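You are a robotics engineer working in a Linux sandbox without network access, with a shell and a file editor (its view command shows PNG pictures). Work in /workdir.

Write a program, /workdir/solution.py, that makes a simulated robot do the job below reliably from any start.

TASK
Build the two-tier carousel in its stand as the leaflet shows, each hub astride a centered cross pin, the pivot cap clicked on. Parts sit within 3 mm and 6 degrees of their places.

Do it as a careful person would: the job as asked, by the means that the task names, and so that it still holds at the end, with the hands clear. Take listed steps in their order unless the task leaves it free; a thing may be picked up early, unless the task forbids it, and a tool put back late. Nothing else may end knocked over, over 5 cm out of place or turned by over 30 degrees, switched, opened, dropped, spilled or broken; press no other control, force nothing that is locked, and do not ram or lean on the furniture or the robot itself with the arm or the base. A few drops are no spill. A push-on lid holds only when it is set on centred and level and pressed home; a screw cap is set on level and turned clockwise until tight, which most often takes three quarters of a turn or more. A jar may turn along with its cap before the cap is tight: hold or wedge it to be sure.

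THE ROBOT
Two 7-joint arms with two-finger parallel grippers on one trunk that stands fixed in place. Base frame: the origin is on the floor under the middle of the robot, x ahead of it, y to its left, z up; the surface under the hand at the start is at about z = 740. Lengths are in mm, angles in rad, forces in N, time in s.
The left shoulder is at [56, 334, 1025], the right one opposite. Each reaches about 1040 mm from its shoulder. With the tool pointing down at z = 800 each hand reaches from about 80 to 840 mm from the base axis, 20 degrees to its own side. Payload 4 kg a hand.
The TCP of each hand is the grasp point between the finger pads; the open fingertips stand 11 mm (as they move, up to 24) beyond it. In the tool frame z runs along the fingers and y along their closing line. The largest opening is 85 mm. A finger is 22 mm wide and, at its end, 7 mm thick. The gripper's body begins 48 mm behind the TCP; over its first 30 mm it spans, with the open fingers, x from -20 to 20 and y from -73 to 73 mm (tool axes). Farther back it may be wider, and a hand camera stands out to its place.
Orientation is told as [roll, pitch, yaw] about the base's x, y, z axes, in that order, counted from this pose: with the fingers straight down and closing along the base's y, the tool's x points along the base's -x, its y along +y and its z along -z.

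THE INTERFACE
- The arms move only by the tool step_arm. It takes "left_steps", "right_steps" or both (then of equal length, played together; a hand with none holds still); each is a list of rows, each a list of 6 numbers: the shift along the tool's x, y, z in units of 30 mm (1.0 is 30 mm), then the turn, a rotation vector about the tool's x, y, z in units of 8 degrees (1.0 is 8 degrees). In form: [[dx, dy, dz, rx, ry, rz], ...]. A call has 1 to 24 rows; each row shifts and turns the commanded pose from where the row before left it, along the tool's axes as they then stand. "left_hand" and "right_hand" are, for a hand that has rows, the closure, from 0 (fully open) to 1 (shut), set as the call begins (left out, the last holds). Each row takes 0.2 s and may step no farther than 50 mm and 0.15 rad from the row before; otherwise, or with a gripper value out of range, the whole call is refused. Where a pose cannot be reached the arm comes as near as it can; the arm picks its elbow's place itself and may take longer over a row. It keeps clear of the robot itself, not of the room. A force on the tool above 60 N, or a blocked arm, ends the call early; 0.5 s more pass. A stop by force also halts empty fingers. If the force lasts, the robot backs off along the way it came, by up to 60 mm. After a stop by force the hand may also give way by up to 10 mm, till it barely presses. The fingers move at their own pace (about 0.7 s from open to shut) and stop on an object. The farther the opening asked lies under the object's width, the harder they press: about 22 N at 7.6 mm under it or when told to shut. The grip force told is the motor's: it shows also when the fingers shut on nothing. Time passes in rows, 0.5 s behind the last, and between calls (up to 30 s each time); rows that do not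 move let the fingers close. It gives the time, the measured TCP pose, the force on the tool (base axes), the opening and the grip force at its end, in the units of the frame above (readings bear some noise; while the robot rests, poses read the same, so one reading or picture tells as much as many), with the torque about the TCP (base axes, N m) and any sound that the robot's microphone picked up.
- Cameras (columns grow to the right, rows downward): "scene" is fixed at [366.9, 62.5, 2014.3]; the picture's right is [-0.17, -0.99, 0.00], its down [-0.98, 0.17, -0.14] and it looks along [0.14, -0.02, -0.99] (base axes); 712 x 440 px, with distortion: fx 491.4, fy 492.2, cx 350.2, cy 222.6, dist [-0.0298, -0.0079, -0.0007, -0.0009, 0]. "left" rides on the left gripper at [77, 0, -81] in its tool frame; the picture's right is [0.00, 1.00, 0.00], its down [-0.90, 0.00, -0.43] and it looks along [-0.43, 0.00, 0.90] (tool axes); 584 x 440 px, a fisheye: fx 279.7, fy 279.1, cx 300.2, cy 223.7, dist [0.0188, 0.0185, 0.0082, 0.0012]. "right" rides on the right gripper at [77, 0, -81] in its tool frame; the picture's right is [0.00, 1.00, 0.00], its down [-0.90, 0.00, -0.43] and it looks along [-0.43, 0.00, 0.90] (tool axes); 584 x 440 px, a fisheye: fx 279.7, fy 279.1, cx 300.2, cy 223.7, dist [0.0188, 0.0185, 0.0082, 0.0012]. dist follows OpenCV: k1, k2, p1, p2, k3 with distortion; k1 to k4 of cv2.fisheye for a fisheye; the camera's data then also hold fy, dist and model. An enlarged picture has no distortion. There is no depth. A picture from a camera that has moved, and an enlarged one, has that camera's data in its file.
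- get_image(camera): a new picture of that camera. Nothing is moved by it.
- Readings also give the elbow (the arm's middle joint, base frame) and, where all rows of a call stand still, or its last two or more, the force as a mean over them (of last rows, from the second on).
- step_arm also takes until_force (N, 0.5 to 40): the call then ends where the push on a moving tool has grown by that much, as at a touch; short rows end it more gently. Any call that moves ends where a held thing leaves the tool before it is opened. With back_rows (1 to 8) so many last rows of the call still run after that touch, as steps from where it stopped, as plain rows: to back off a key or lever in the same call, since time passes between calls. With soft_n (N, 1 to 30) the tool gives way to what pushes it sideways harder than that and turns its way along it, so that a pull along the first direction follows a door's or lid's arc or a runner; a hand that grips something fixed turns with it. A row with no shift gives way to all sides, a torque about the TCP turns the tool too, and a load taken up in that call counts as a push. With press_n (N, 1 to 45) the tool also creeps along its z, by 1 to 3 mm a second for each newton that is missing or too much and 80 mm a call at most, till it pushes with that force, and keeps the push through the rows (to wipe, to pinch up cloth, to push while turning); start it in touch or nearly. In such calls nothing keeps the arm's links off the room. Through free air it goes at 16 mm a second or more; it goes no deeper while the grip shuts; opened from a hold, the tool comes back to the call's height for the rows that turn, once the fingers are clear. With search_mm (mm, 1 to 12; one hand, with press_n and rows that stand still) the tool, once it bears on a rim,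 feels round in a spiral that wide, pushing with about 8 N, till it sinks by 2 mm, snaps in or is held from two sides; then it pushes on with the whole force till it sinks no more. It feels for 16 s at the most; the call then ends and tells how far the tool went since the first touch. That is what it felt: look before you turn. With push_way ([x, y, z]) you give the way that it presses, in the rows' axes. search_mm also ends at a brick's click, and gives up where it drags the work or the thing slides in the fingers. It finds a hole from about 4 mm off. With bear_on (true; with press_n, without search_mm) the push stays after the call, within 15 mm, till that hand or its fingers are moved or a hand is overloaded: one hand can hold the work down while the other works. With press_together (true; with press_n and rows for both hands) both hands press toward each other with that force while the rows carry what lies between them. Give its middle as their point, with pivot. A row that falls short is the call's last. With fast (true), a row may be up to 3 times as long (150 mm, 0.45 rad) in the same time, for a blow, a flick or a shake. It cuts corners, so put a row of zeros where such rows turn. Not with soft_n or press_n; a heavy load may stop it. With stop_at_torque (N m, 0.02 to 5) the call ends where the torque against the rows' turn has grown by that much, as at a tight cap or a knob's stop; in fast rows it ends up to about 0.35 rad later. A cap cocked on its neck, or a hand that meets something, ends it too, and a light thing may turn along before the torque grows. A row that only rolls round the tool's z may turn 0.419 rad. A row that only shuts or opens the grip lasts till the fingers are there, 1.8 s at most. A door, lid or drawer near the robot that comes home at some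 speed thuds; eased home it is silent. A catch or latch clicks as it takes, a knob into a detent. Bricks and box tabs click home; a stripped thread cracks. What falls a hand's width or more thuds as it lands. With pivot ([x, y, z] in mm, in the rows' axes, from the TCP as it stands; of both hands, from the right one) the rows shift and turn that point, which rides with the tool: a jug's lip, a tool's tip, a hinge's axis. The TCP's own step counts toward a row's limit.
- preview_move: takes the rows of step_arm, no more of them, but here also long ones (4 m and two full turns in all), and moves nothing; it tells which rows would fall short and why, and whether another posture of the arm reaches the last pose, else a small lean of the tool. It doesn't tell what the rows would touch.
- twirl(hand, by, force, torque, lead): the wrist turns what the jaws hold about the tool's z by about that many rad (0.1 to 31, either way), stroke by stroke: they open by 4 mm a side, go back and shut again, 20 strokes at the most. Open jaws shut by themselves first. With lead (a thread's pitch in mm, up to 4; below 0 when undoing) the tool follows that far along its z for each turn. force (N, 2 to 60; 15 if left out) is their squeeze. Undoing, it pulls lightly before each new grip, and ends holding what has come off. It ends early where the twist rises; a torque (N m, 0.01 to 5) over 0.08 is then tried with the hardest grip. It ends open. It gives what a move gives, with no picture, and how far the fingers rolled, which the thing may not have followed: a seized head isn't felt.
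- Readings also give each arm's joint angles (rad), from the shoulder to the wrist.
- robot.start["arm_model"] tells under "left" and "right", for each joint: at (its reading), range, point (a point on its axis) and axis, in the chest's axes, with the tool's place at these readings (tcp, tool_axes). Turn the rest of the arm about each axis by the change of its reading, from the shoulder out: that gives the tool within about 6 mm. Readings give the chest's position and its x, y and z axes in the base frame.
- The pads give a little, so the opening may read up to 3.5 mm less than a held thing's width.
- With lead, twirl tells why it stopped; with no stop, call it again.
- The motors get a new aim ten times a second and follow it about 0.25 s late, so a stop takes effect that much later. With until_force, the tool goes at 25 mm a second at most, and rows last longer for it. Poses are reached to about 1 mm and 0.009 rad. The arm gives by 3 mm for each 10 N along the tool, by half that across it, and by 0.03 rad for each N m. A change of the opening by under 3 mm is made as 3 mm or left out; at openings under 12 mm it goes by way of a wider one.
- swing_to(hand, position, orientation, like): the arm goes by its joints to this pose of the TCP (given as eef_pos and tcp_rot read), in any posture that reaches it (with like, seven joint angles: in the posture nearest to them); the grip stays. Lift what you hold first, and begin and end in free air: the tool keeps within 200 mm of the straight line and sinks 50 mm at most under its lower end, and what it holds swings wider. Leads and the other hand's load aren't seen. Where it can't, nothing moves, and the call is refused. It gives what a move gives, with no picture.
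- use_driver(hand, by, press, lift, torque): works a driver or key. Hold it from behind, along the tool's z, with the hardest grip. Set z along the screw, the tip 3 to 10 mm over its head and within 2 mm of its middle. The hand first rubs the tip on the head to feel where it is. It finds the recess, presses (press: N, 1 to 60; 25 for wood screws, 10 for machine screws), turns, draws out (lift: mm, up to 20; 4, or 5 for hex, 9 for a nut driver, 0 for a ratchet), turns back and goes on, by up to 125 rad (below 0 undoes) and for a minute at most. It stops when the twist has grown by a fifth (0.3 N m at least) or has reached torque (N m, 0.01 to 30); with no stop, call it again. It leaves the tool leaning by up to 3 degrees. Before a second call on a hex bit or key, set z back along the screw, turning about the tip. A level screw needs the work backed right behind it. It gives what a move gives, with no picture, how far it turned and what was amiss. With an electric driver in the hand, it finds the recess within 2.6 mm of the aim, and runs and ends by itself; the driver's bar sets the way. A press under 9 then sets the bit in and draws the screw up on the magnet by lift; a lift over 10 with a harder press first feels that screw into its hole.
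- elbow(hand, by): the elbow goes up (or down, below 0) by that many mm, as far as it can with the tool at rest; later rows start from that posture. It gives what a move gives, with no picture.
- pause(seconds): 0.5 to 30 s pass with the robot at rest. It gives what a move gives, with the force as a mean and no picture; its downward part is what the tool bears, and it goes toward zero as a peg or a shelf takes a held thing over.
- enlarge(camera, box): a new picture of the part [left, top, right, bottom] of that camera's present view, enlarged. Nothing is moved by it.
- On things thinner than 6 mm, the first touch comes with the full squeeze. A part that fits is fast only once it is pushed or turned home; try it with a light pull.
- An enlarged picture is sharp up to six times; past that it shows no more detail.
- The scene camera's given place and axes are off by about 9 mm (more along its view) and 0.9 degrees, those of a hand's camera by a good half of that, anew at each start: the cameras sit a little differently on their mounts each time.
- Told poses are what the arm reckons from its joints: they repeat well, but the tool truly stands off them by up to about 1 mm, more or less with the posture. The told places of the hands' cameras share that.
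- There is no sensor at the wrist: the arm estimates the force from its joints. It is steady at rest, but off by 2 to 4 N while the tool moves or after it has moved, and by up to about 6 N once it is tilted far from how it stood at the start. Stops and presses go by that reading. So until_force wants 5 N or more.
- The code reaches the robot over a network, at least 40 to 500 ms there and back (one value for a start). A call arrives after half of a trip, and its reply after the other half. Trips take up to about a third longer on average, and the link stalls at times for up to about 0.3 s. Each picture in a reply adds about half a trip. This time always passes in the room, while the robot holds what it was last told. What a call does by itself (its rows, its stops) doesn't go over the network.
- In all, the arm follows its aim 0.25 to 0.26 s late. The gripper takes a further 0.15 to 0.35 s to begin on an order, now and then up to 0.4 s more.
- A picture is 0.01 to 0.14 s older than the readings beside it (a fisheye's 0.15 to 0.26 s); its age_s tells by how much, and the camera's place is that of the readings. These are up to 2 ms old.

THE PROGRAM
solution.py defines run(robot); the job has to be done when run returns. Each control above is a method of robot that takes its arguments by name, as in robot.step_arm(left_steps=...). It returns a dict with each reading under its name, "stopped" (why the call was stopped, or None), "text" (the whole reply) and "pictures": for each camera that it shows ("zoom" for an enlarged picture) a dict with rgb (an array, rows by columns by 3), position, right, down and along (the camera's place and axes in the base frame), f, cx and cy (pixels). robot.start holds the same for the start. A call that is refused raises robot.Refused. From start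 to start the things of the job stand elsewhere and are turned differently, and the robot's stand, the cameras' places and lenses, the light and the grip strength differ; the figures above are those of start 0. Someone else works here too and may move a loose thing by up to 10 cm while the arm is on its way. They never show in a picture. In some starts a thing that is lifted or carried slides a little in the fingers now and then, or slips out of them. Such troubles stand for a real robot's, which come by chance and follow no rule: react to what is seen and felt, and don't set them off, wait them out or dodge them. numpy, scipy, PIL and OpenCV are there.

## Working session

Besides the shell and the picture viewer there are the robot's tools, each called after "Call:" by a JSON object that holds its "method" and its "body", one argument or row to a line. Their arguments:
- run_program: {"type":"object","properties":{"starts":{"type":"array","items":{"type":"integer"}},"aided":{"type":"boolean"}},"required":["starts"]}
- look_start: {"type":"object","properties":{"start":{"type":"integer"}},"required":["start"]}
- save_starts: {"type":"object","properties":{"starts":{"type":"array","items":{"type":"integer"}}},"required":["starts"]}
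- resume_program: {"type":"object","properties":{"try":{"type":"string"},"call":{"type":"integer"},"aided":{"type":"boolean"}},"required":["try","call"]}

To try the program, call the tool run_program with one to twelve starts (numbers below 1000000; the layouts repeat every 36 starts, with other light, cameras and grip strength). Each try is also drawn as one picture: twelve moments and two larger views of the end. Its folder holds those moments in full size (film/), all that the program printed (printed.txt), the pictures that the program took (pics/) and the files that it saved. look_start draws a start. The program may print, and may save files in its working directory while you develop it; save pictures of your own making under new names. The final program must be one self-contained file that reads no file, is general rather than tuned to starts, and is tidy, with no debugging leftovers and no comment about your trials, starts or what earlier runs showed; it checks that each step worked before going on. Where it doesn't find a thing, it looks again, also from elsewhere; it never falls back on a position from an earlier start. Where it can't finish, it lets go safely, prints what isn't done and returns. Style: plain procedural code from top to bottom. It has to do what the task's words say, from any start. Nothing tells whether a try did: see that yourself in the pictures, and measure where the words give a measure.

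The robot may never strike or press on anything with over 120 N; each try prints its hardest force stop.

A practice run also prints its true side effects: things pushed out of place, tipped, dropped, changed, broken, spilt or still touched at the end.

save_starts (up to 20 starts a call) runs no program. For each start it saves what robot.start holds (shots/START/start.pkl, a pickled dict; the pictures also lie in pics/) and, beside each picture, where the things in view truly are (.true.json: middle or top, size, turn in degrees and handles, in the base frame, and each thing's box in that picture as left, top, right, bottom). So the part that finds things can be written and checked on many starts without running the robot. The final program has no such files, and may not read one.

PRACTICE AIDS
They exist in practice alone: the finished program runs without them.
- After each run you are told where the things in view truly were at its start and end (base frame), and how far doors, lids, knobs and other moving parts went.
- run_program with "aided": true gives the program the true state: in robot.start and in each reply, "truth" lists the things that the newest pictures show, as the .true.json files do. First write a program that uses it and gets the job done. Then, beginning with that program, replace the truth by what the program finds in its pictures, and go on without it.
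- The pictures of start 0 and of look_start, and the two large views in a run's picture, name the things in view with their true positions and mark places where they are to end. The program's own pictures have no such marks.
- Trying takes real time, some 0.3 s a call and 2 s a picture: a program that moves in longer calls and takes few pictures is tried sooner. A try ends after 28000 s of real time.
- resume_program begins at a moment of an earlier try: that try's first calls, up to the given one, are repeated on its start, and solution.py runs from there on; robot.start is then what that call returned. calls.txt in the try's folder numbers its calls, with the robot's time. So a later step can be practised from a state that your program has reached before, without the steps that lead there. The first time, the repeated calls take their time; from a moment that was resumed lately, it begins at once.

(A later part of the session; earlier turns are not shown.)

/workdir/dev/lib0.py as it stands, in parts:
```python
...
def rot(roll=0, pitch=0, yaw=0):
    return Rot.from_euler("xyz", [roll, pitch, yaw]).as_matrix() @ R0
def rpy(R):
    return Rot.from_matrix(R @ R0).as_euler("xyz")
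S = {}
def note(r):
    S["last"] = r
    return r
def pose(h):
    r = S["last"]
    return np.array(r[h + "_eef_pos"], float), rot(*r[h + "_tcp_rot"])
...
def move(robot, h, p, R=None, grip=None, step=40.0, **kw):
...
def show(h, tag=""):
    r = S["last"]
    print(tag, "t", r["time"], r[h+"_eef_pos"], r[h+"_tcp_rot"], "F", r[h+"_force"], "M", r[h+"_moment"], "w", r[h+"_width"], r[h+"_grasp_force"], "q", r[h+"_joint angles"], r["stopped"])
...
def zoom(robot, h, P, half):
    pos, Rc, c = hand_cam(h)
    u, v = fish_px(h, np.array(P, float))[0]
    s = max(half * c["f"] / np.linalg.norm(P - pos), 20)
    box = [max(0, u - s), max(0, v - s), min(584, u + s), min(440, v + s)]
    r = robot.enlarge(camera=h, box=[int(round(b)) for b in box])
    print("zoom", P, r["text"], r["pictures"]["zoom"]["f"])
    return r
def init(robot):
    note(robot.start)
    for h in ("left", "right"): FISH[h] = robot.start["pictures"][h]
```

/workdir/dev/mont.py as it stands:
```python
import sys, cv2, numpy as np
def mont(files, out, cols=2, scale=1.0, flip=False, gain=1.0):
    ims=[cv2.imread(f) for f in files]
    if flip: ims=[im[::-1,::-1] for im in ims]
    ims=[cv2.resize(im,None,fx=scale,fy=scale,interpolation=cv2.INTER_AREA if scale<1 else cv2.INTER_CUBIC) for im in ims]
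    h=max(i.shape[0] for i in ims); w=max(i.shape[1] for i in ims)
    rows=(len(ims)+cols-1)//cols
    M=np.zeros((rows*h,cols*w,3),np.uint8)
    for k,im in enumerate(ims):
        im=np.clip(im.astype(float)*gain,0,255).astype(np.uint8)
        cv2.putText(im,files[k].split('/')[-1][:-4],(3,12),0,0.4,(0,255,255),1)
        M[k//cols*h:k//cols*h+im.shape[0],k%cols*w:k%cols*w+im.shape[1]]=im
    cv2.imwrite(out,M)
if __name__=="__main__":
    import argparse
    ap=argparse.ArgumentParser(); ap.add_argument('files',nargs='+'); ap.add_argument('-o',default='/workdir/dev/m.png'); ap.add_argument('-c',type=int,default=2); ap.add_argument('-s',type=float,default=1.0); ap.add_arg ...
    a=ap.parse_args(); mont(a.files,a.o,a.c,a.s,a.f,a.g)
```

View /workdir/dev/m.png

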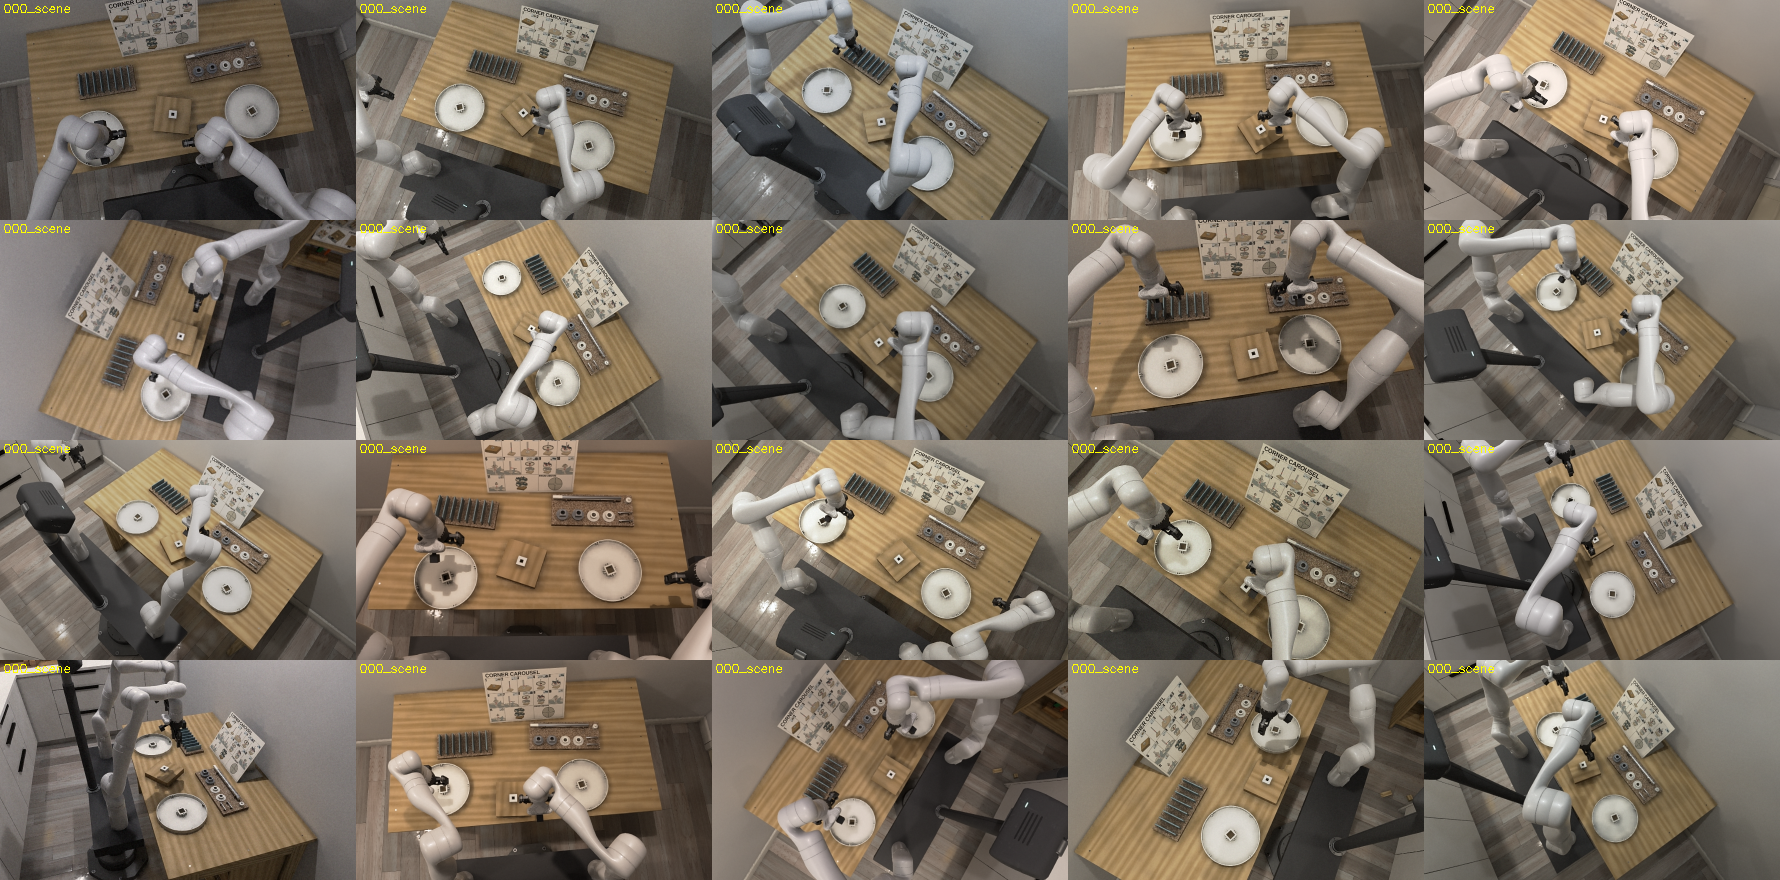

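```bash
cd /workdir && cat >> dev/lib0.py <<'EOF'
ARM = {}
def init_arms(start):
    for h in ("left", "right"):
        m = start["arm_model"][h]
        c = np.array(start["chest position"], float)
        ax = np.array(m["axis"], float); ax /= np.linalg.norm(ax, axis=1)[:, None]
        ARM[h] = dict(at=np.array(m["at"]), lim=np.array(m["range"]), pt=np.array(m["point"]) + c, ax=ax,
                      tcp=np.array(m["tcp"]) + c, R=Rot.from_matrix(np.array(m["tool_axes"]).T).as_matrix())
def fk(h, q):
    a = ARM[h]; q = np.atleast_2d(q)
    R = np.tile(np.eye(3), (len(q), 1, 1)); t = np.zeros((len(q), 3)); pts = []; axs = []
    for i in range(7):
        pts.append(R @ a["pt"][i] + t); axs.append(R @ a["ax"][i])
        R = R @ Rot.from_rotvec(np.outer(q[:, i] - a["at"][i], a["ax"][i])).as_matrix()
        t = pts[-1] - R @ a["pt"][i]
    return R @ a["tcp"] + t, R @ a["R"], np.stack(pts, 1), np.stack(axs, 1)
def ik(h, q, p, R, n=40):
    q = np.array(np.atleast_2d(q), float); lim = ARM[h]["lim"]
    for _ in range(n):
        pp, RR, pts, axs = fk(h, q)
        e = np.c_[(p - pp) / 300, Rot.from_matrix(R @ RR.transpose(0, 2, 1)).as_rotvec()]
        J = np.concatenate([np.cross(axs, pp[:, None] - pts) / 300, axs], 2).transpose(0, 2, 1)
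        d = (J.transpose(0, 2, 1) @ np.linalg.solve(J @ J.transpose(0, 2, 1) + 1e-3 * np.eye(6), e[..., None]))[..., 0]
        q = np.clip(q + d * np.minimum(1, 0.5 / (np.abs(d).max(1, keepdims=True) + 1e-9)), lim[:, 0], lim[:, 1])
    return q, np.linalg.norm(e, axis=1)
def lean(az, tilt):
    return rot(0, -tilt, az)
def joints(h):
    return np.array(S["last"][h + "_joint angles"], float)
def best_q(h, p, R, w=0.15):
    rng = np.random.default_rng(0); lim = ARM[h]["lim"]
    s = joints(h) + rng.normal(0, 1, (100, 7)) * [0.6, .3, .6, .3, 1.2, .6, 2.5]
    s[0] = joints(h)
    q, e = ik(h, np.clip(s, lim[:, 0], lim[:, 1]), p, R)
    m = np.minimum(q - lim[:, 0], lim[:, 1] - q).min(1)
    el = fk(h, q)[2][:, 3, 2]
    sc = np.minimum(m, 0.5) - w * np.abs(q - joints(h)).max(1) + np.minimum(el - 1250, 0) / 200 - 100 * (e > 0.003)
    return q[np.argmax(sc)]
def swing(robot, h, p, R, q=None):
    q = best_q(h, np.array(p, float), R) if q is None else q
    t0 = S["last"]["time"]; q0 = joints(h)
    r = note(robot.swing_to(hand=h, position=[float(v) for v in p], orientation=[float(v) for v in rpy(R)], like=[float(v) for v in q]))
    pp, RR, _, _ = fk(h, joints(h))
    print("swing", h, "dt %.1f" % (r["time"] - t0), "dq %.2f" % np.abs(q - q0).max(), "q", np.round(q, 2), "dev", np.round(np.abs(joints(h) - q).max(), 3), "perr", np.round(pose(h)[0] - p, 1), "rerr", np.round(Rot.from_matrix(pose(h)[1] @ R.T).as_rotvec(), 3), "fkerr", np.round(pp[0] - pose(h)[0], 1), r["stopped"])
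    return r
def cam_pose(target, az, pitch, dist):
    """tool pose whose camera looks at target along azimuth az, pitch from vertical"""
    R = lean(az, pitch - 0.447)
    along = R @ np.array([-0.4323, 0, 0.9017])
    return np.array(target) - dist * along - R @ np.array([77, 0, -81.0]), R
EOF
cat dev/lib0.py > solution.py && cat >> solution.py <<'EOF'
def run(robot):
    init(robot); init_arms(robot.start)
    # gripper portraits
    swing(robot, "right", [500, -150, 1000], lean(0, 0))
    print(S["last"]["text"])
    swing(robot, "left", [500, 150, 1080], rot(0, -1.57+0.447, -1.57))
    robot.get_image(camera="left")
    zoom(robot, "left", np.array([470,-150,1060.]), 110)
    zoom(robot, "left", np.array([500,-150,1200.]), 180)
    swing(robot, "right", [500, -150, 1000], lean(-1.57, 0))
    zoom(robot, "left", np.array([500,-150,1050.]), 100)
    for g in (0.3, 0.62, 0.93):
        r = note(robot.step_arm(right_steps=[[0]*6], right_hand=g)); show("right")
        zoom(robot, "left", np.array([500,-150,1020.]), 70)
    zoom(robot, "left", np.array([500,-150,1050.]), 100)
    r = note(robot.step_arm(right_steps=[[0]*6], right_hand=0)); show("right")
    swing(robot, "left", [450, 300, 1050], lean(-1, 0))
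    # mat from many sides
    T = np.array([760, -250, 760.])
    for az, pi, d in ((0, .45, 260), (-1.2, .45, 260), (-2.4, .45, 260), (-3.6, .45, 260), (-4.8, .45, 260), (-4.8, 0.9, 260), (-3.6, 0.1, 250), (-2.0, 0.6, 330), (-1.2, 0.9, 240), (-0.3, 0.9, 300)):
        p, R = cam_pose(T, az, pi, d)
        swing(robot, "right", p, R)
        r = robot.enlarge(camera="right", box=[160, 60, 440, 330])
EOF
```

```text
(no output)
```

Call:
{"method": "run_program", "body": {
  "starts": [0]
}}

```text
start 0: the program crashed; ended at 41 s after 21 calls; force stops 0; side effects: none; picture: runs/006_start0/film.png
truly, at the start (base frame, mm): carousel stand middle [530.0, 46.0, 768.0], turned 164.0 degrees; carousel pole middle [823.0, -237.0, 781.0], turned 3.0 degrees; cross pin middle [723.0, -421.0, 775.0], turned -87.0 degrees; tray hub middle [731.0, -125.0, 778.0], turned -87.0 degrees; carousel tray middle [481.0, 442.0, 753.0], turned -121.0 degrees; tray partition middle [765.0, 486.0, 771.0], turned 0.0 degrees; tray partition middle [765.0, 450.0, 771.0], turned 0.0 degrees; tray partition middle [765.0, 414.0, 771.0], turned 0.0 degrees; tray partition middle [765.0, 378.0, 771.0], turned 0.0 degrees; retaining collar middle [740.0, -271.0, 769.0], turned -87.0 degrees; cross pin middle [763.0, -418.0, 775.0], turned -87.0 degrees; tray hub middle [736.0, -197.0, 778.0], turned -87.0 degrees; carousel tray middle [481.0, -360.0, 753.0], turned 20.0 degrees; tray partition middle [765.0, 342.0, 771.0], turned 0.0 degrees; tray partition middle [765.0, 306.0, 771.0], turned 0.0 degrees; tray partition middle [765.0, 270.0, 771.0], turned 0.0 degrees
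truly, at the end (base frame, mm): carousel stand middle [530.0, 46.0, 768.0], turned 164.0 degrees; carousel pole middle [823.0, -237.0, 781.0], turned 3.0 degrees; cross pin middle [723.0, -421.0, 775.0], turned -87.0 degrees; tray hub middle [731.0, -125.0, 778.0], turned -87.0 degrees; carousel tray middle [481.0, 442.0, 753.0], turned -121.0 degrees; tray partition middle [765.0, 486.0, 771.0], turned 0.0 degrees; tray partition middle [765.0, 450.0, 771.0], turned 0.0 degrees; tray partition middle [765.0, 414.0, 771.0], turned 0.0 degrees; tray partition middle [765.0, 378.0, 771.0], turned 0.0 degrees; retaining collar middle [740.0, -271.0, 769.0], turned -87.0 degrees; cross pin middle [763.0, -418.0, 775.0], turned -87.0 degrees; tray hub middle [736.0, -197.0, 778.0], turned -87.0 degrees; carousel tray middle [481.0, -360.0, 753.0], turned 20.0 degrees; tray partition middle [765.0, 342.0, 771.0], turned 0.0 degrees; tray partition middle [765.0, 306.0, 771.0], turned 0.0 degrees; tray partition middle [765.0, 270.0, 771.0], turned 0.0 degrees
rr [0.1 0.3 0.2] rerr [-0.003 -0.     0.003] fkerr [-0.3  0.4 -0.1] None
zoom [ 500. -150. 1050.] 4.06 times; it has an f, cx and cy of its own 1135.7
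 t 19.7 [500.0, -149.8, 1000.0] [0.0, -0.003, -1.567] F [2.0, -0.1, -1.3] M [-0.07, 0.25, 0.17] w 59.2 0.0 q [0.77, 0.468, 0.595, 1.466, -0.264, 1.29, 1.422] None
zoom [ 500. -150. 1020.] 5.88 times; it has an f, cx and cy of its own 1644.2
 t 21.6 [500.0, -149.8, 1000.0] [0.0, -0.003, -1.567] F [1.9, 0.1, -1.4] M [-0.09, 0.24, 0.17] w 31.9 0.0 q [0.77, 0.468, 0.595, 1.466, -0.264, 1.29, 1.422] None
zoom [ 500. -150. 1020.] 5.88 times; it has an f, cx and cy of its own 1644.2
 t 23.7 [500.0, -149.8, 1000.0] [0.0, -0.003, -1.567] F [2.0, 0.0, -1.5] M [-0.08, 0.24, 0.17] w 6.4 0.0 q [0.77, 0.468, 0.595, 1.466, -0.264, 1.29, 1.422] None
zoom [ 500. -150. 1020.] 5.88 times; it has an f, cx and cy of its own 1644.2
zoom [ 500. -150. 1050.] 4.06 times; it has an f, cx and cy of its own 1135.7
 t 26.5 [500.0, -149.8, 1000.0] [0.0, -0.003, -1.567] F [2.1, 0.0, -1.3] M [-0.08, 0.25, 0.17] w 85.1 0.1 q [0.77, 0.468, 0.595, 1.466, -0.264, 1.29, 1.422] None
swing left dt 4.5 dq 1.36 q [-2.19 -0.56 -1.65  1.58  2.59 -1.52  1.56] dev 0.008 perr [ 0.6  0.2 -0.2] rerr [-0.001  0.002  0.003] fkerr [-0.1 -0.  -0. ] None
swing right dt 5.1 dq 1.40 q [-0.05  1.07 -0.65  0.64  0.56  1.54  2.82] dev 0.027 perr [-0.   0.2 -0.5] rerr [-0.005  0.005 -0.005] fkerr [-0.5  0.7 -0.1] None
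swing right dt 4.4 dq 0.98 q [ 0.21  1.14  0.32  0.36 -0.29  1.65  1.84] dev 0.037 perr [ 0.1 -0.2  0.1] rerr [-0.002 -0.001  0.001] fkerr [ 0.1 -0.6 -1. ] None
Traceback (most recent call last):
  File "solution.py", line 129, in run
    swing(robot, "right", p, R)
    ~~~~~^^^^^^^^^^^^^^^^^^^^^^
  File "solution.py", line 99, in swing
    r = note(robot.swing_to(hand=h, position=[float(v) for v in p], orientation=[float(v) for v in rpy(R)], like=[float(v) for v in q]))
             ~~~~~~~~~~~~~~^^^^^^^^^^^^^^^^^^^^^^^^^^^^^^^^^^^^^^^^^^^^^^^^^^^^^^^^^^^^^^^^^^^^^^^^^^^^^^^^^^^^^^^^^^^^^^^^^^^^^^^^^^^^
Refused: it found no way there; nothing moved
```

```bash
cd /workdir; P=runs/006_start0/pics; grep swing runs/006_start0/printed.txt | head -3; ls $P | grep png | tr '\n' ' '; rm dev/m.png; python3 dev/mont.py -g 1.6 -s 0.75 -c 4 $(ls $P/*zoom.png | head -7)
```

```text
swing right dt 2.6 dq 0.64 q [ 0.06  0.48 -0.51  1.44  0.24  1.28  2.55] dev 0.011 perr [-0.3  0.   0. ] rerr [-0.002 -0.002  0.003] fkerr [ 0.2 -0.1  0.4] None
swing left dt 9.3 dq 2.53 q [-0.84  0.72 -1.03  1.69  2.54 -1.06  1.85] dev 0.031 perr [ 0.1 -0.4  0. ] rerr [ 0.001  0.    -0.001] fkerr [-0.1  0.1 -0.3] None
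swing right dt 5.7 dq 1.13 q [ 0.78  0.47  0.62  1.47 -0.28  1.29  1.43] dev 0.02 perr [0.1 0.3 0.2] rerr [-0.003 -0.     0.003] fkerr [-0.3  0.4 -0.1] None
000_left.png 000_right.png 000_scene.png 004_left.png 005_zoom.png 006_zoom.png 009_zoom.png 011_zoom.png 013_zoom.png 016_zoom.png 017_zoom.png 023_zoom.png 025_zoom.png 
```

View /workdir/dev/m.png

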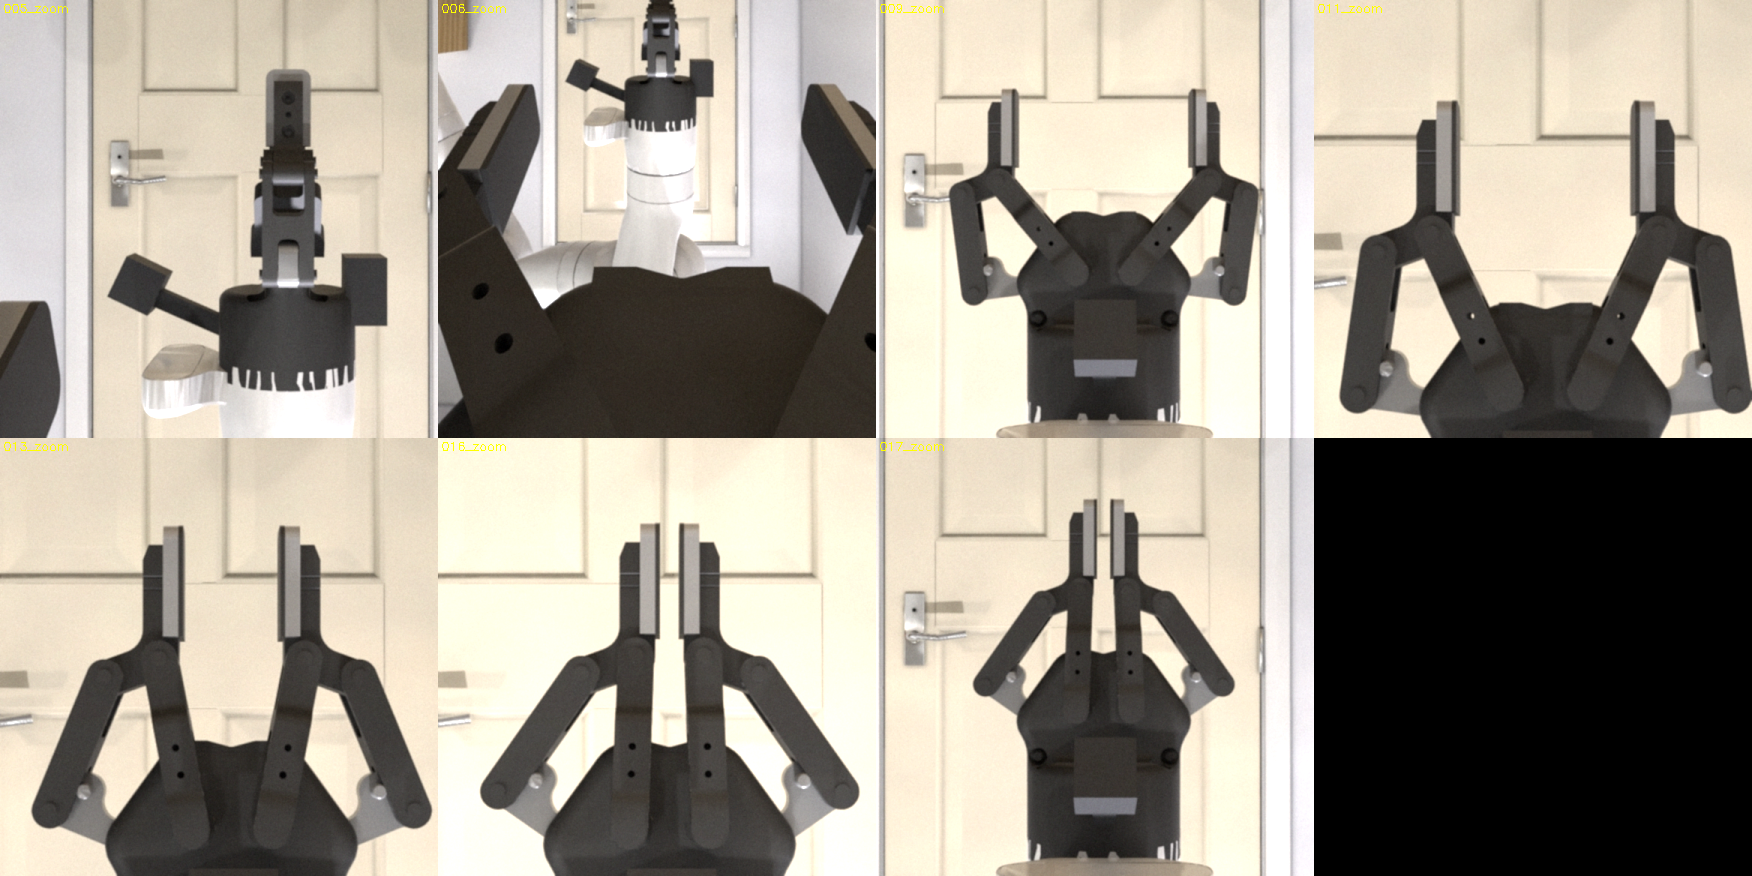

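```bash
cd /workdir && cat > dev/dv.py <<'EOF'
import json, cv2, numpy as np, glob, sys
from scipy.spatial.transform import Rotation as Rot
def load(f):
    f=f[:-4] if f.endswith('.png') else f
    d=json.load(open(f+'.json')); d['rgb']=cv2.imread(f+'.png')[:,:,::-1].copy()
    for k in ('position','right','down','along'): d[k]=np.array(d[k],float)
    return d
def Rc(d): return np.c_[d['right'],d['down'],d['along']]
def proj(d,P):
    v=(np.atleast_2d(P)-d['position'])@Rc(d)
    return np.c_[d['cx']+d['f']*v[:,0]/v[:,2], d['cy']+d['f']*v[:,1]/v[:,2]]
def plane_view(d,o,ex,ey,xr,yr,res=4,grid=10,gain=1.0):
    xs=np.arange(xr[0],xr[1],1/res); ys=np.arange(yr[0],yr[1],1/res)
    X,Y=np.meshgrid(xs,ys)
    P=np.array(o)+X[...,None]*np.array(ex)+Y[...,None]*np.array(ey)
    uv=proj(d,P.reshape(-1,3)).reshape(*X.shape,2).astype(np.float32)
    im=cv2.remap(d['rgb'][:,:,::-1],uv[...,0],uv[...,1],cv2.INTER_CUBIC)
    im=np.clip(im*gain,0,255).astype(np.uint8)
    if grid:
        ov=im.copy()
        for x in range(int(np.ceil(xr[0]/grid))*grid,int(xr[1]),grid):
            u=int(round((x-xr[0])*res)); cv2.line(ov,(u,0),(u,im.shape[0]),(0,0,255),1); cv2.putText(im,str(x),(u+1,10),0,0.3,(255,0,0)); cv2.putText(ov,str(x),(u+1,10),0,0.3,(255,0,0))
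        for y in range(int(np.ceil(yr[0]/grid))*grid,int(yr[1]),grid):
            v=int(round((y-yr[0])*res)); cv2.line(ov,(0,v),(im.shape[1],v),(0,0,255),1); cv2.putText(im,str(y),(0,v-1),0,0.3,(255,0,0)); cv2.putText(ov,str(y),(0,v-1),0,0.3,(255,0,0))
        im=cv2.addWeighted(im,0.65,ov,0.35,0)
    return im
def hcat(ims):
    h=max(i.shape[0] for i in ims)
    return np.hstack([np.pad(i,((0,h-i.shape[0]),(0,4),(0,0))) for i in ims])
EOF
python3 - <<'EOF'
import sys; sys.path.insert(0,'/workdir/dev')
from dv import *
P='/workdir/runs/006_start0/pics/'
a=plane_view(load(P+'005_zoom'),[500,-150,1000],[-1,0,0],[0,0,-1],(-70,110),(-190,30),3,gain=1.5)
b=plane_view(load(P+'009_zoom'),[500,-150,1000],[1,0,0],[0,0,-1],(-90,90),(-190,30),3,gain=1.5)
c=plane_view(load(P+'016_zoom'),[500,-150,1000],[1,0,0],[0,0,-1],(-70,70),(-100,40),3,gain=1.5)
cv2.imwrite('/workdir/dev/m.png',hcat([a,b,c]))
EOF
```

```text
(no output)
```

View /workdir/dev/m.png

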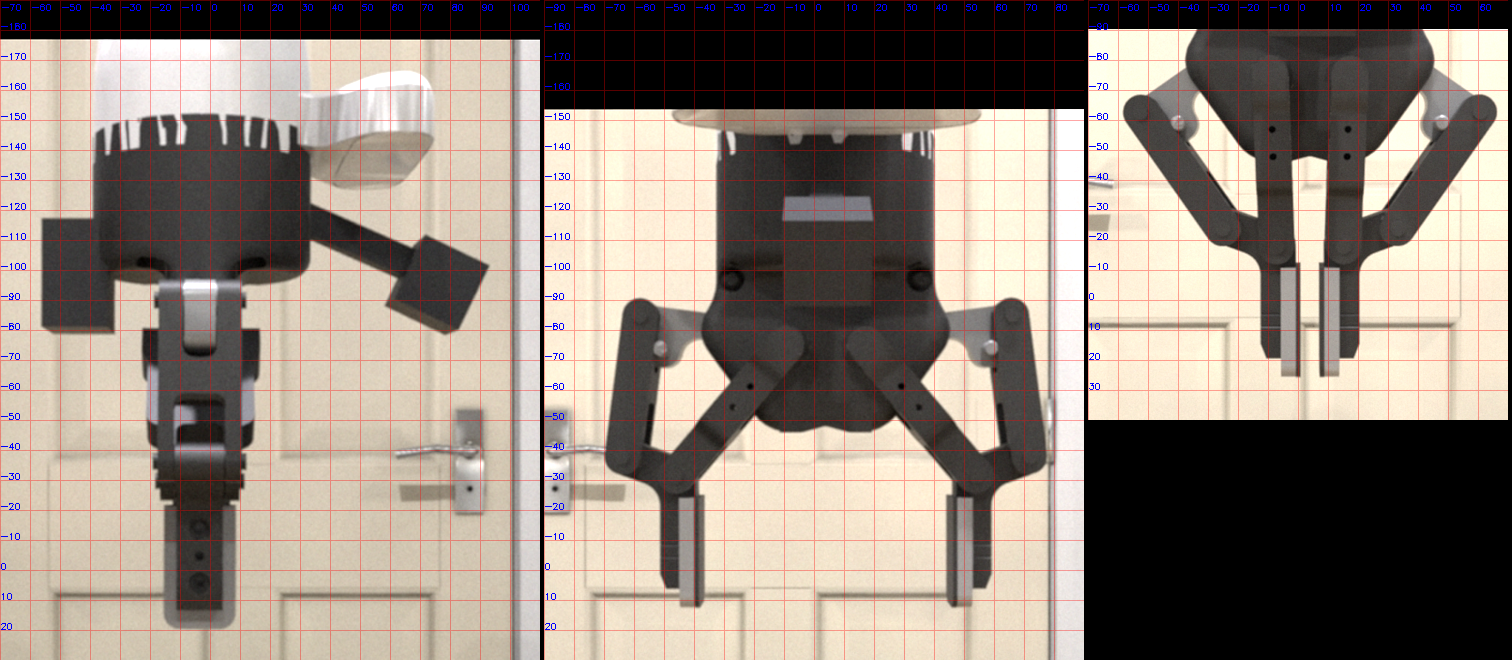

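```bash
cd /workdir && cat dev/lib0.py > solution.py && cat >> solution.py <<'EOF'
import pickle
def run(robot):
    init(robot); init_arms(robot.start)
    D = []
    def view(h, tag, T, az, pi, d, halves):
        p, R = cam_pose(T, az, pi, d)
        q = best_q(h, p, R)
        if ik(h, q, p, R)[1][0] > 0.003 or p[2] < 830:
            print("skip", tag, az, pi); return
        try: swing(robot, h, p, R, q)
        except robot.Refused as e:
            print("refused", tag, az, pi, e); return
        for P, half in halves:
            r = zoom(robot, h, np.array(P, float), half)
            D.append(dict(r["pictures"]["zoom"], tag=tag, hand=h, eef=pose(h)))
    swing(robot, "left", [400, 500, 1050], lean(-1, 0))
    T = np.array([630, -190, 760.])
    for az, pi, d in ((0, .45, 260), (-1.2, .45, 260), (-2.4, .45, 260), (-3.6, .45, 260), (-4.8, .45, 260), (-4.8, 0.9, 260), (-3.6, 0.1, 250), (-2.0, 0.6, 330), (-1.2, 0.9, 270), (-0.3, 0.9, 300)):
        view("right", "mat", T, az, pi, d, [(T, 120)])
    for az, pi in ((-0.3, 1.05), (-1.5, 1.05), (-2.8, 0.6), (-1.5, 0.2)):
        view("right", "hub", [585, -100, 780], az, pi, 200, [([585, -66, 780], 40), ([589,-139,780], 40), ([668,-50,781], 50)])
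    for az, pi in ((-0.3, 1.05), (-1.5, 1.05), (-3.0, 0.6), (-1.5, 0.2)):
        view("right", "pin", [620, -340, 775], az, pi, 200, [([596, -360, 775], 45), ([596,-285,770], 40), ([688,-370,775], 25), ([682,-290,781], 60)])
    for az, pi in ((-0.3, 0.9), (-1.8, 0.9), (-3.3, 0.6), (-1.5, 0.1)):
        view("right", "tray", [361, -378, 760], az, pi, 180, [([361,-378,760], 45), ([361,-378,760], 170)])
    swing(robot, "right", [400, -200, 950], lean(-1, 0))
    for az, pi in ((-0.3, 0.9), (-1.8, 0.9), (-3.3, 0.6), (-1.5, 0.1)):
        view("right", "stand", [366, 7, 796], az, pi, 170, [([366,7,796], 35), ([366,7,780], 140)])
    swing(robot, "right", [450, -200, 950], lean(-1, 0))
    # small moves
    p, R = pose("right")
    for d in ([0,0,0], [0.5,0,0], [1,0,0], [1,0.5,0], [1,0.5,-0.5], [5,5,-5], [5,5,-5], [5,5,-5], [45,5,-35], [45,5,-35], [45,5,-35]):
        move(robot, "right", p + d, R)
        print(d, np.round(pose("right")[0] - p - d, 2), np.round(Rot.from_matrix(pose("right")[1] @ R.T).as_rotvec(), 4), S["last"]["time"], S["last"]["right_force"])
    pickle.dump(D, open("views.pkl", "wb"))
EOF
```

```text
(no output)
```

Call:
{"method": "run_program", "body": {
  "starts": [19]
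}}

```text
start 19: the program ran to its end; ended at 115 s after 91 calls; force stops 0; side effects: none; picture: runs/007_start19/film.png
truly, at the start (base frame, mm): carousel stand middle [366.0, 7.0, 768.0], turned -10.0 degrees; carousel pole middle [676.0, -178.0, 781.0], turned 3.0 degrees; cross pin middle [576.0, -361.0, 775.0], turned -87.0 degrees; tray hub middle [585.0, -66.0, 778.0], turned -87.0 degrees; carousel tray middle [345.0, 350.0, 753.0], turned -176.0 degrees; tray partition middle [615.0, 486.0, 771.0], turned 0.0 degrees; tray partition middle [615.0, 450.0, 771.0], turned 0.0 degrees; tray partition middle [615.0, 414.0, 771.0], turned 0.0 degrees; tray partition middle [615.0, 378.0, 771.0], turned 0.0 degrees; retaining collar middle [593.0, -212.0, 769.0], turned -87.0 degrees; cross pin middle [616.0, -359.0, 775.0], turned -87.0 degrees; tray hub middle [589.0, -138.0, 778.0], turned -87.0 degrees; carousel tray middle [361.0, -378.0, 753.0], turned 170.0 degrees; tray partition middle [615.0, 342.0, 771.0], turned 0.0 degrees; tray partition middle [615.0, 306.0, 771.0], turned 0.0 degrees; tray partition middle [615.0, 270.0, 771.0], turned 0.0 degrees
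truly, at the end (base frame, mm): carousel stand middle [366.0, 7.0, 768.0], turned -10.0 degrees; carousel pole middle [676.0, -178.0, 781.0], turned 3.0 degrees; cross pin middle [576.0, -361.0, 775.0], turned -87.0 degrees; tray hub middle [585.0, -66.0, 778.0], turned -87.0 degrees; carousel tray middle [345.0, 350.0, 753.0], turned -176.0 degrees; tray partition middle [615.0, 486.0, 771.0], turned 0.0 degrees; tray partition middle [615.0, 450.0, 771.0], turned 0.0 degrees; tray partition middle [615.0, 414.0, 771.0], turned 0.0 degrees; tray partition middle [615.0, 378.0, 771.0], turned 0.0 degrees; retaining collar middle [593.0, -212.0, 769.0], turned -87.0 degrees; cross pin middle [616.0, -359.0, 775.0], turned -87.0 degrees; tray hub middle [595.0, -154.0, 778.0], turned -89.0 degrees; carousel tray middle [361.0, -378.0, 753.0], turned 170.0 degrees; tray partition middle [615.0, 342.0, 771.0], turned 0.0 degrees; tray partition middle [615.0, 306.0, 771.0], turned 0.0 degrees; tray partition middle [615.0, 270.0, 771.0], turned 0.0 degrees
.1  0.  -0.1] None
zoom [ 361. -378.  760.] 4.03 times; it has an f, cx and cy of its own 1126.9
zoom [ 361. -378.  760.] 0.49 times; it has an f, cx and cy of its own 136.1
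swing right dt 3.0 dq 0.70 q [-0.55  0.75 -1.52  1.88  0.79  1.31  0.93] dev 0.029 perr [ 0.6  0.3 -0.1] rerr [-0.003  0.001 -0.002] fkerr [-0.5  0.7 -0.1] None
swing right dt 3.4 dq 1.00 q [ 0.46  1.   -1.3   1.9   1.35  1.54  0.61] dev 0.058 perr [-0.1  0.2 -0.1] rerr [-0.002 -0.     0.002] fkerr [ 0.3 -0.4  0.3] None
zoom [366.   7. 796.] 4.90 times; it has an f, cx and cy of its own 1370.2
zoom [366.   7. 780.] 0.85 times; it has an f, cx and cy of its own 237.9
swing right dt 4.1 dq 0.96 q [ 0.82  0.91 -0.3   1.17  0.35  1.54  0.19] dev 0.009 perr [0.2 0.5 0.1] rerr [-0.002  0.005  0.006] fkerr [-0.   0.2 -0.2] None
zoom [366.   7. 796.] 4.93 times; it has an f, cx and cy of its own 1380.3
zoom [366.   7. 780.] 0.85 times; it has an f, cx and cy of its own 238.8
swing right dt 3.5 dq 0.77 q [ 1.01  0.63  0.43  1.64 -0.42  1.06 -0.57] dev 0.029 perr [0.1 0.4 0.2] rerr [0.    0.001 0.002] fkerr [-0.4  0.5  0.2] None
zoom [366.   7. 796.] 4.93 times; it has an f, cx and cy of its own 1380.3
zoom [366.   7. 780.] 0.87 times; it has an f, cx and cy of its own 244.6
swing right dt 4.6 dq 1.31 q [-0.05  0.65 -0.91  2.01  0.45  0.52  0.58] dev 0.014 perr [ 0.3 -0.1 -0.3] rerr [-0.003 -0.    -0.004] fkerr [ 0.3 -0.5 -0. ] None
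zoom [366.   7. 796.] 4.93 times; it has an f, cx and cy of its own 1378.8
zoom [366.   7. 780.] 0.90 times; it has an f, cx and cy of its own 253.0
swing right dt 3.2 dq 0.67 q [-0.41  0.61 -1.14  1.74  0.59  1.19  1.24] dev 0.004 perr [-0.1  0.1  0.2] rerr [ 0.003  0.002 -0.004] fkerr [-0.7  0.9  0. ] None
[0, 0, 0] [ 0.   0.1 -0.1] [0. 0. 0.] 106.9 [0.2, -0.3, -1.1]
[0.5, 0, 0] [ 0.2 -0.6 -0.2] [0. 0. 0.] 107.7 [0.3, -0.4, -0.9]
[1, 0, 0] [ 0.5  0.8 -0.3] [0. 0. 0.] 108.5 [0.2, -0.5, -0.4]
[1, 0.5, 0] [-0.2 -0.9  0.7] [0. 0. 0.] 109.4 [0.1, -0.3, -1.4]
[1, 0.5, -0.5] [-0.5  0.5  0.2] [-0.0011  0.0017  0.    ] 110.2 [0.9, -0.4, -1.7]
[5, 5, -5] [-0.1  0.  -0.9] [-0.0011  0.0017  0.    ] 111.0 [-0.4, -0.9, -2.4]
[5, 5, -5] [0.  0.  0.2] [0. 0. 0.] 111.8 [-1.3, -0.9, -2.5]
[5, 5, -5] [0.  0.  0.1] [0. 0. 0.] 112.7 [-1.3, -0.9, -2.5]
[45, 5, -35] [0.9 0.1 0.2] [-0.0005  0.0008  0.002 ] 113.7 [0.6, -1.3, -0.7]
[45, 5, -35] [-0.1  0.6  0. ] [-0.0017 -0.0011  0.002 ] 114.5 [-0.1, -1.5, -1.6]
[45, 5, -35] [-0.5 -0.5 -0.1] [-0.0006 -0.0028  0.002 ] 115.3 [0.1, -0.9, -1.5]
```

```bash
cd /workdir && ls runs/007_start19 && grep -E "skip|refused" runs/007_start19/printed.txt; python3 - <<'EOF'
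import pickle,cv2,numpy as np
D=pickle.load(open('/workdir/runs/007_start19/views.pkl','rb'))
print([(i,d['tag']) for i,d in enumerate(D)])
ims=[cv2.resize(d['rgb'][::-1,::-1,::-1],(220,220),interpolation=cv2.INTER_AREA) for d in D]
for i,im in enumerate(ims): cv2.putText(im,str(i),(2,14),0,0.5,(0,255,255),1)
while len(ims)%8: ims.append(ims[0]*0)
cv2.imwrite('/workdir/dev/m.png',np.vstack([np.hstack(ims[i:i+8]) for i in range(0,len(ims),8)]))
EOF
```

```text
calls.txt
film
film.png
pics
printed.txt
solution.py
views.pkl
skip tray -0.3 0.9
[(0, 'mat'), (1, 'mat'), (2, 'mat'), (3, 'mat'), (4, 'mat'), (5, 'mat'), (6, 'mat'), (7, 'mat'), (8, 'mat'), (9, 'mat'), (10, 'hub'), (11, 'hub'), (12, 'hub'), (13, 'hub'), (14, 'hub'), (15, 'hub'), (16, 'hub'), (17, 'hub'), (18, 'hub'), (19, 'hub'), (20, 'hub'), (21, 'hub'), (22, 'pin'), (23, 'pin'), (24, 'pin'), (25, 'pin'), (26, 'pin'), (27, 'pin'), (28, 'pin'), (29, 'pin'), (30, 'pin'), (31, 'pin'), (32, 'pin'), (33, 'pin'), (34, 'pin'), (35, 'pin'), (36, 'pin'), (37, 'pin'), (38, 'tray'), (39, 'tray'), (40, 'tray'), (41, 'tray'), (42, 'tray'), (43, 'tray'), (44, 'stand'), (45, 'stand'), (46, 'stand'), (47, 'stand'), (48, 'stand'), (49, 'stand'), (50, 'stand'), (51, 'stand')]
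```

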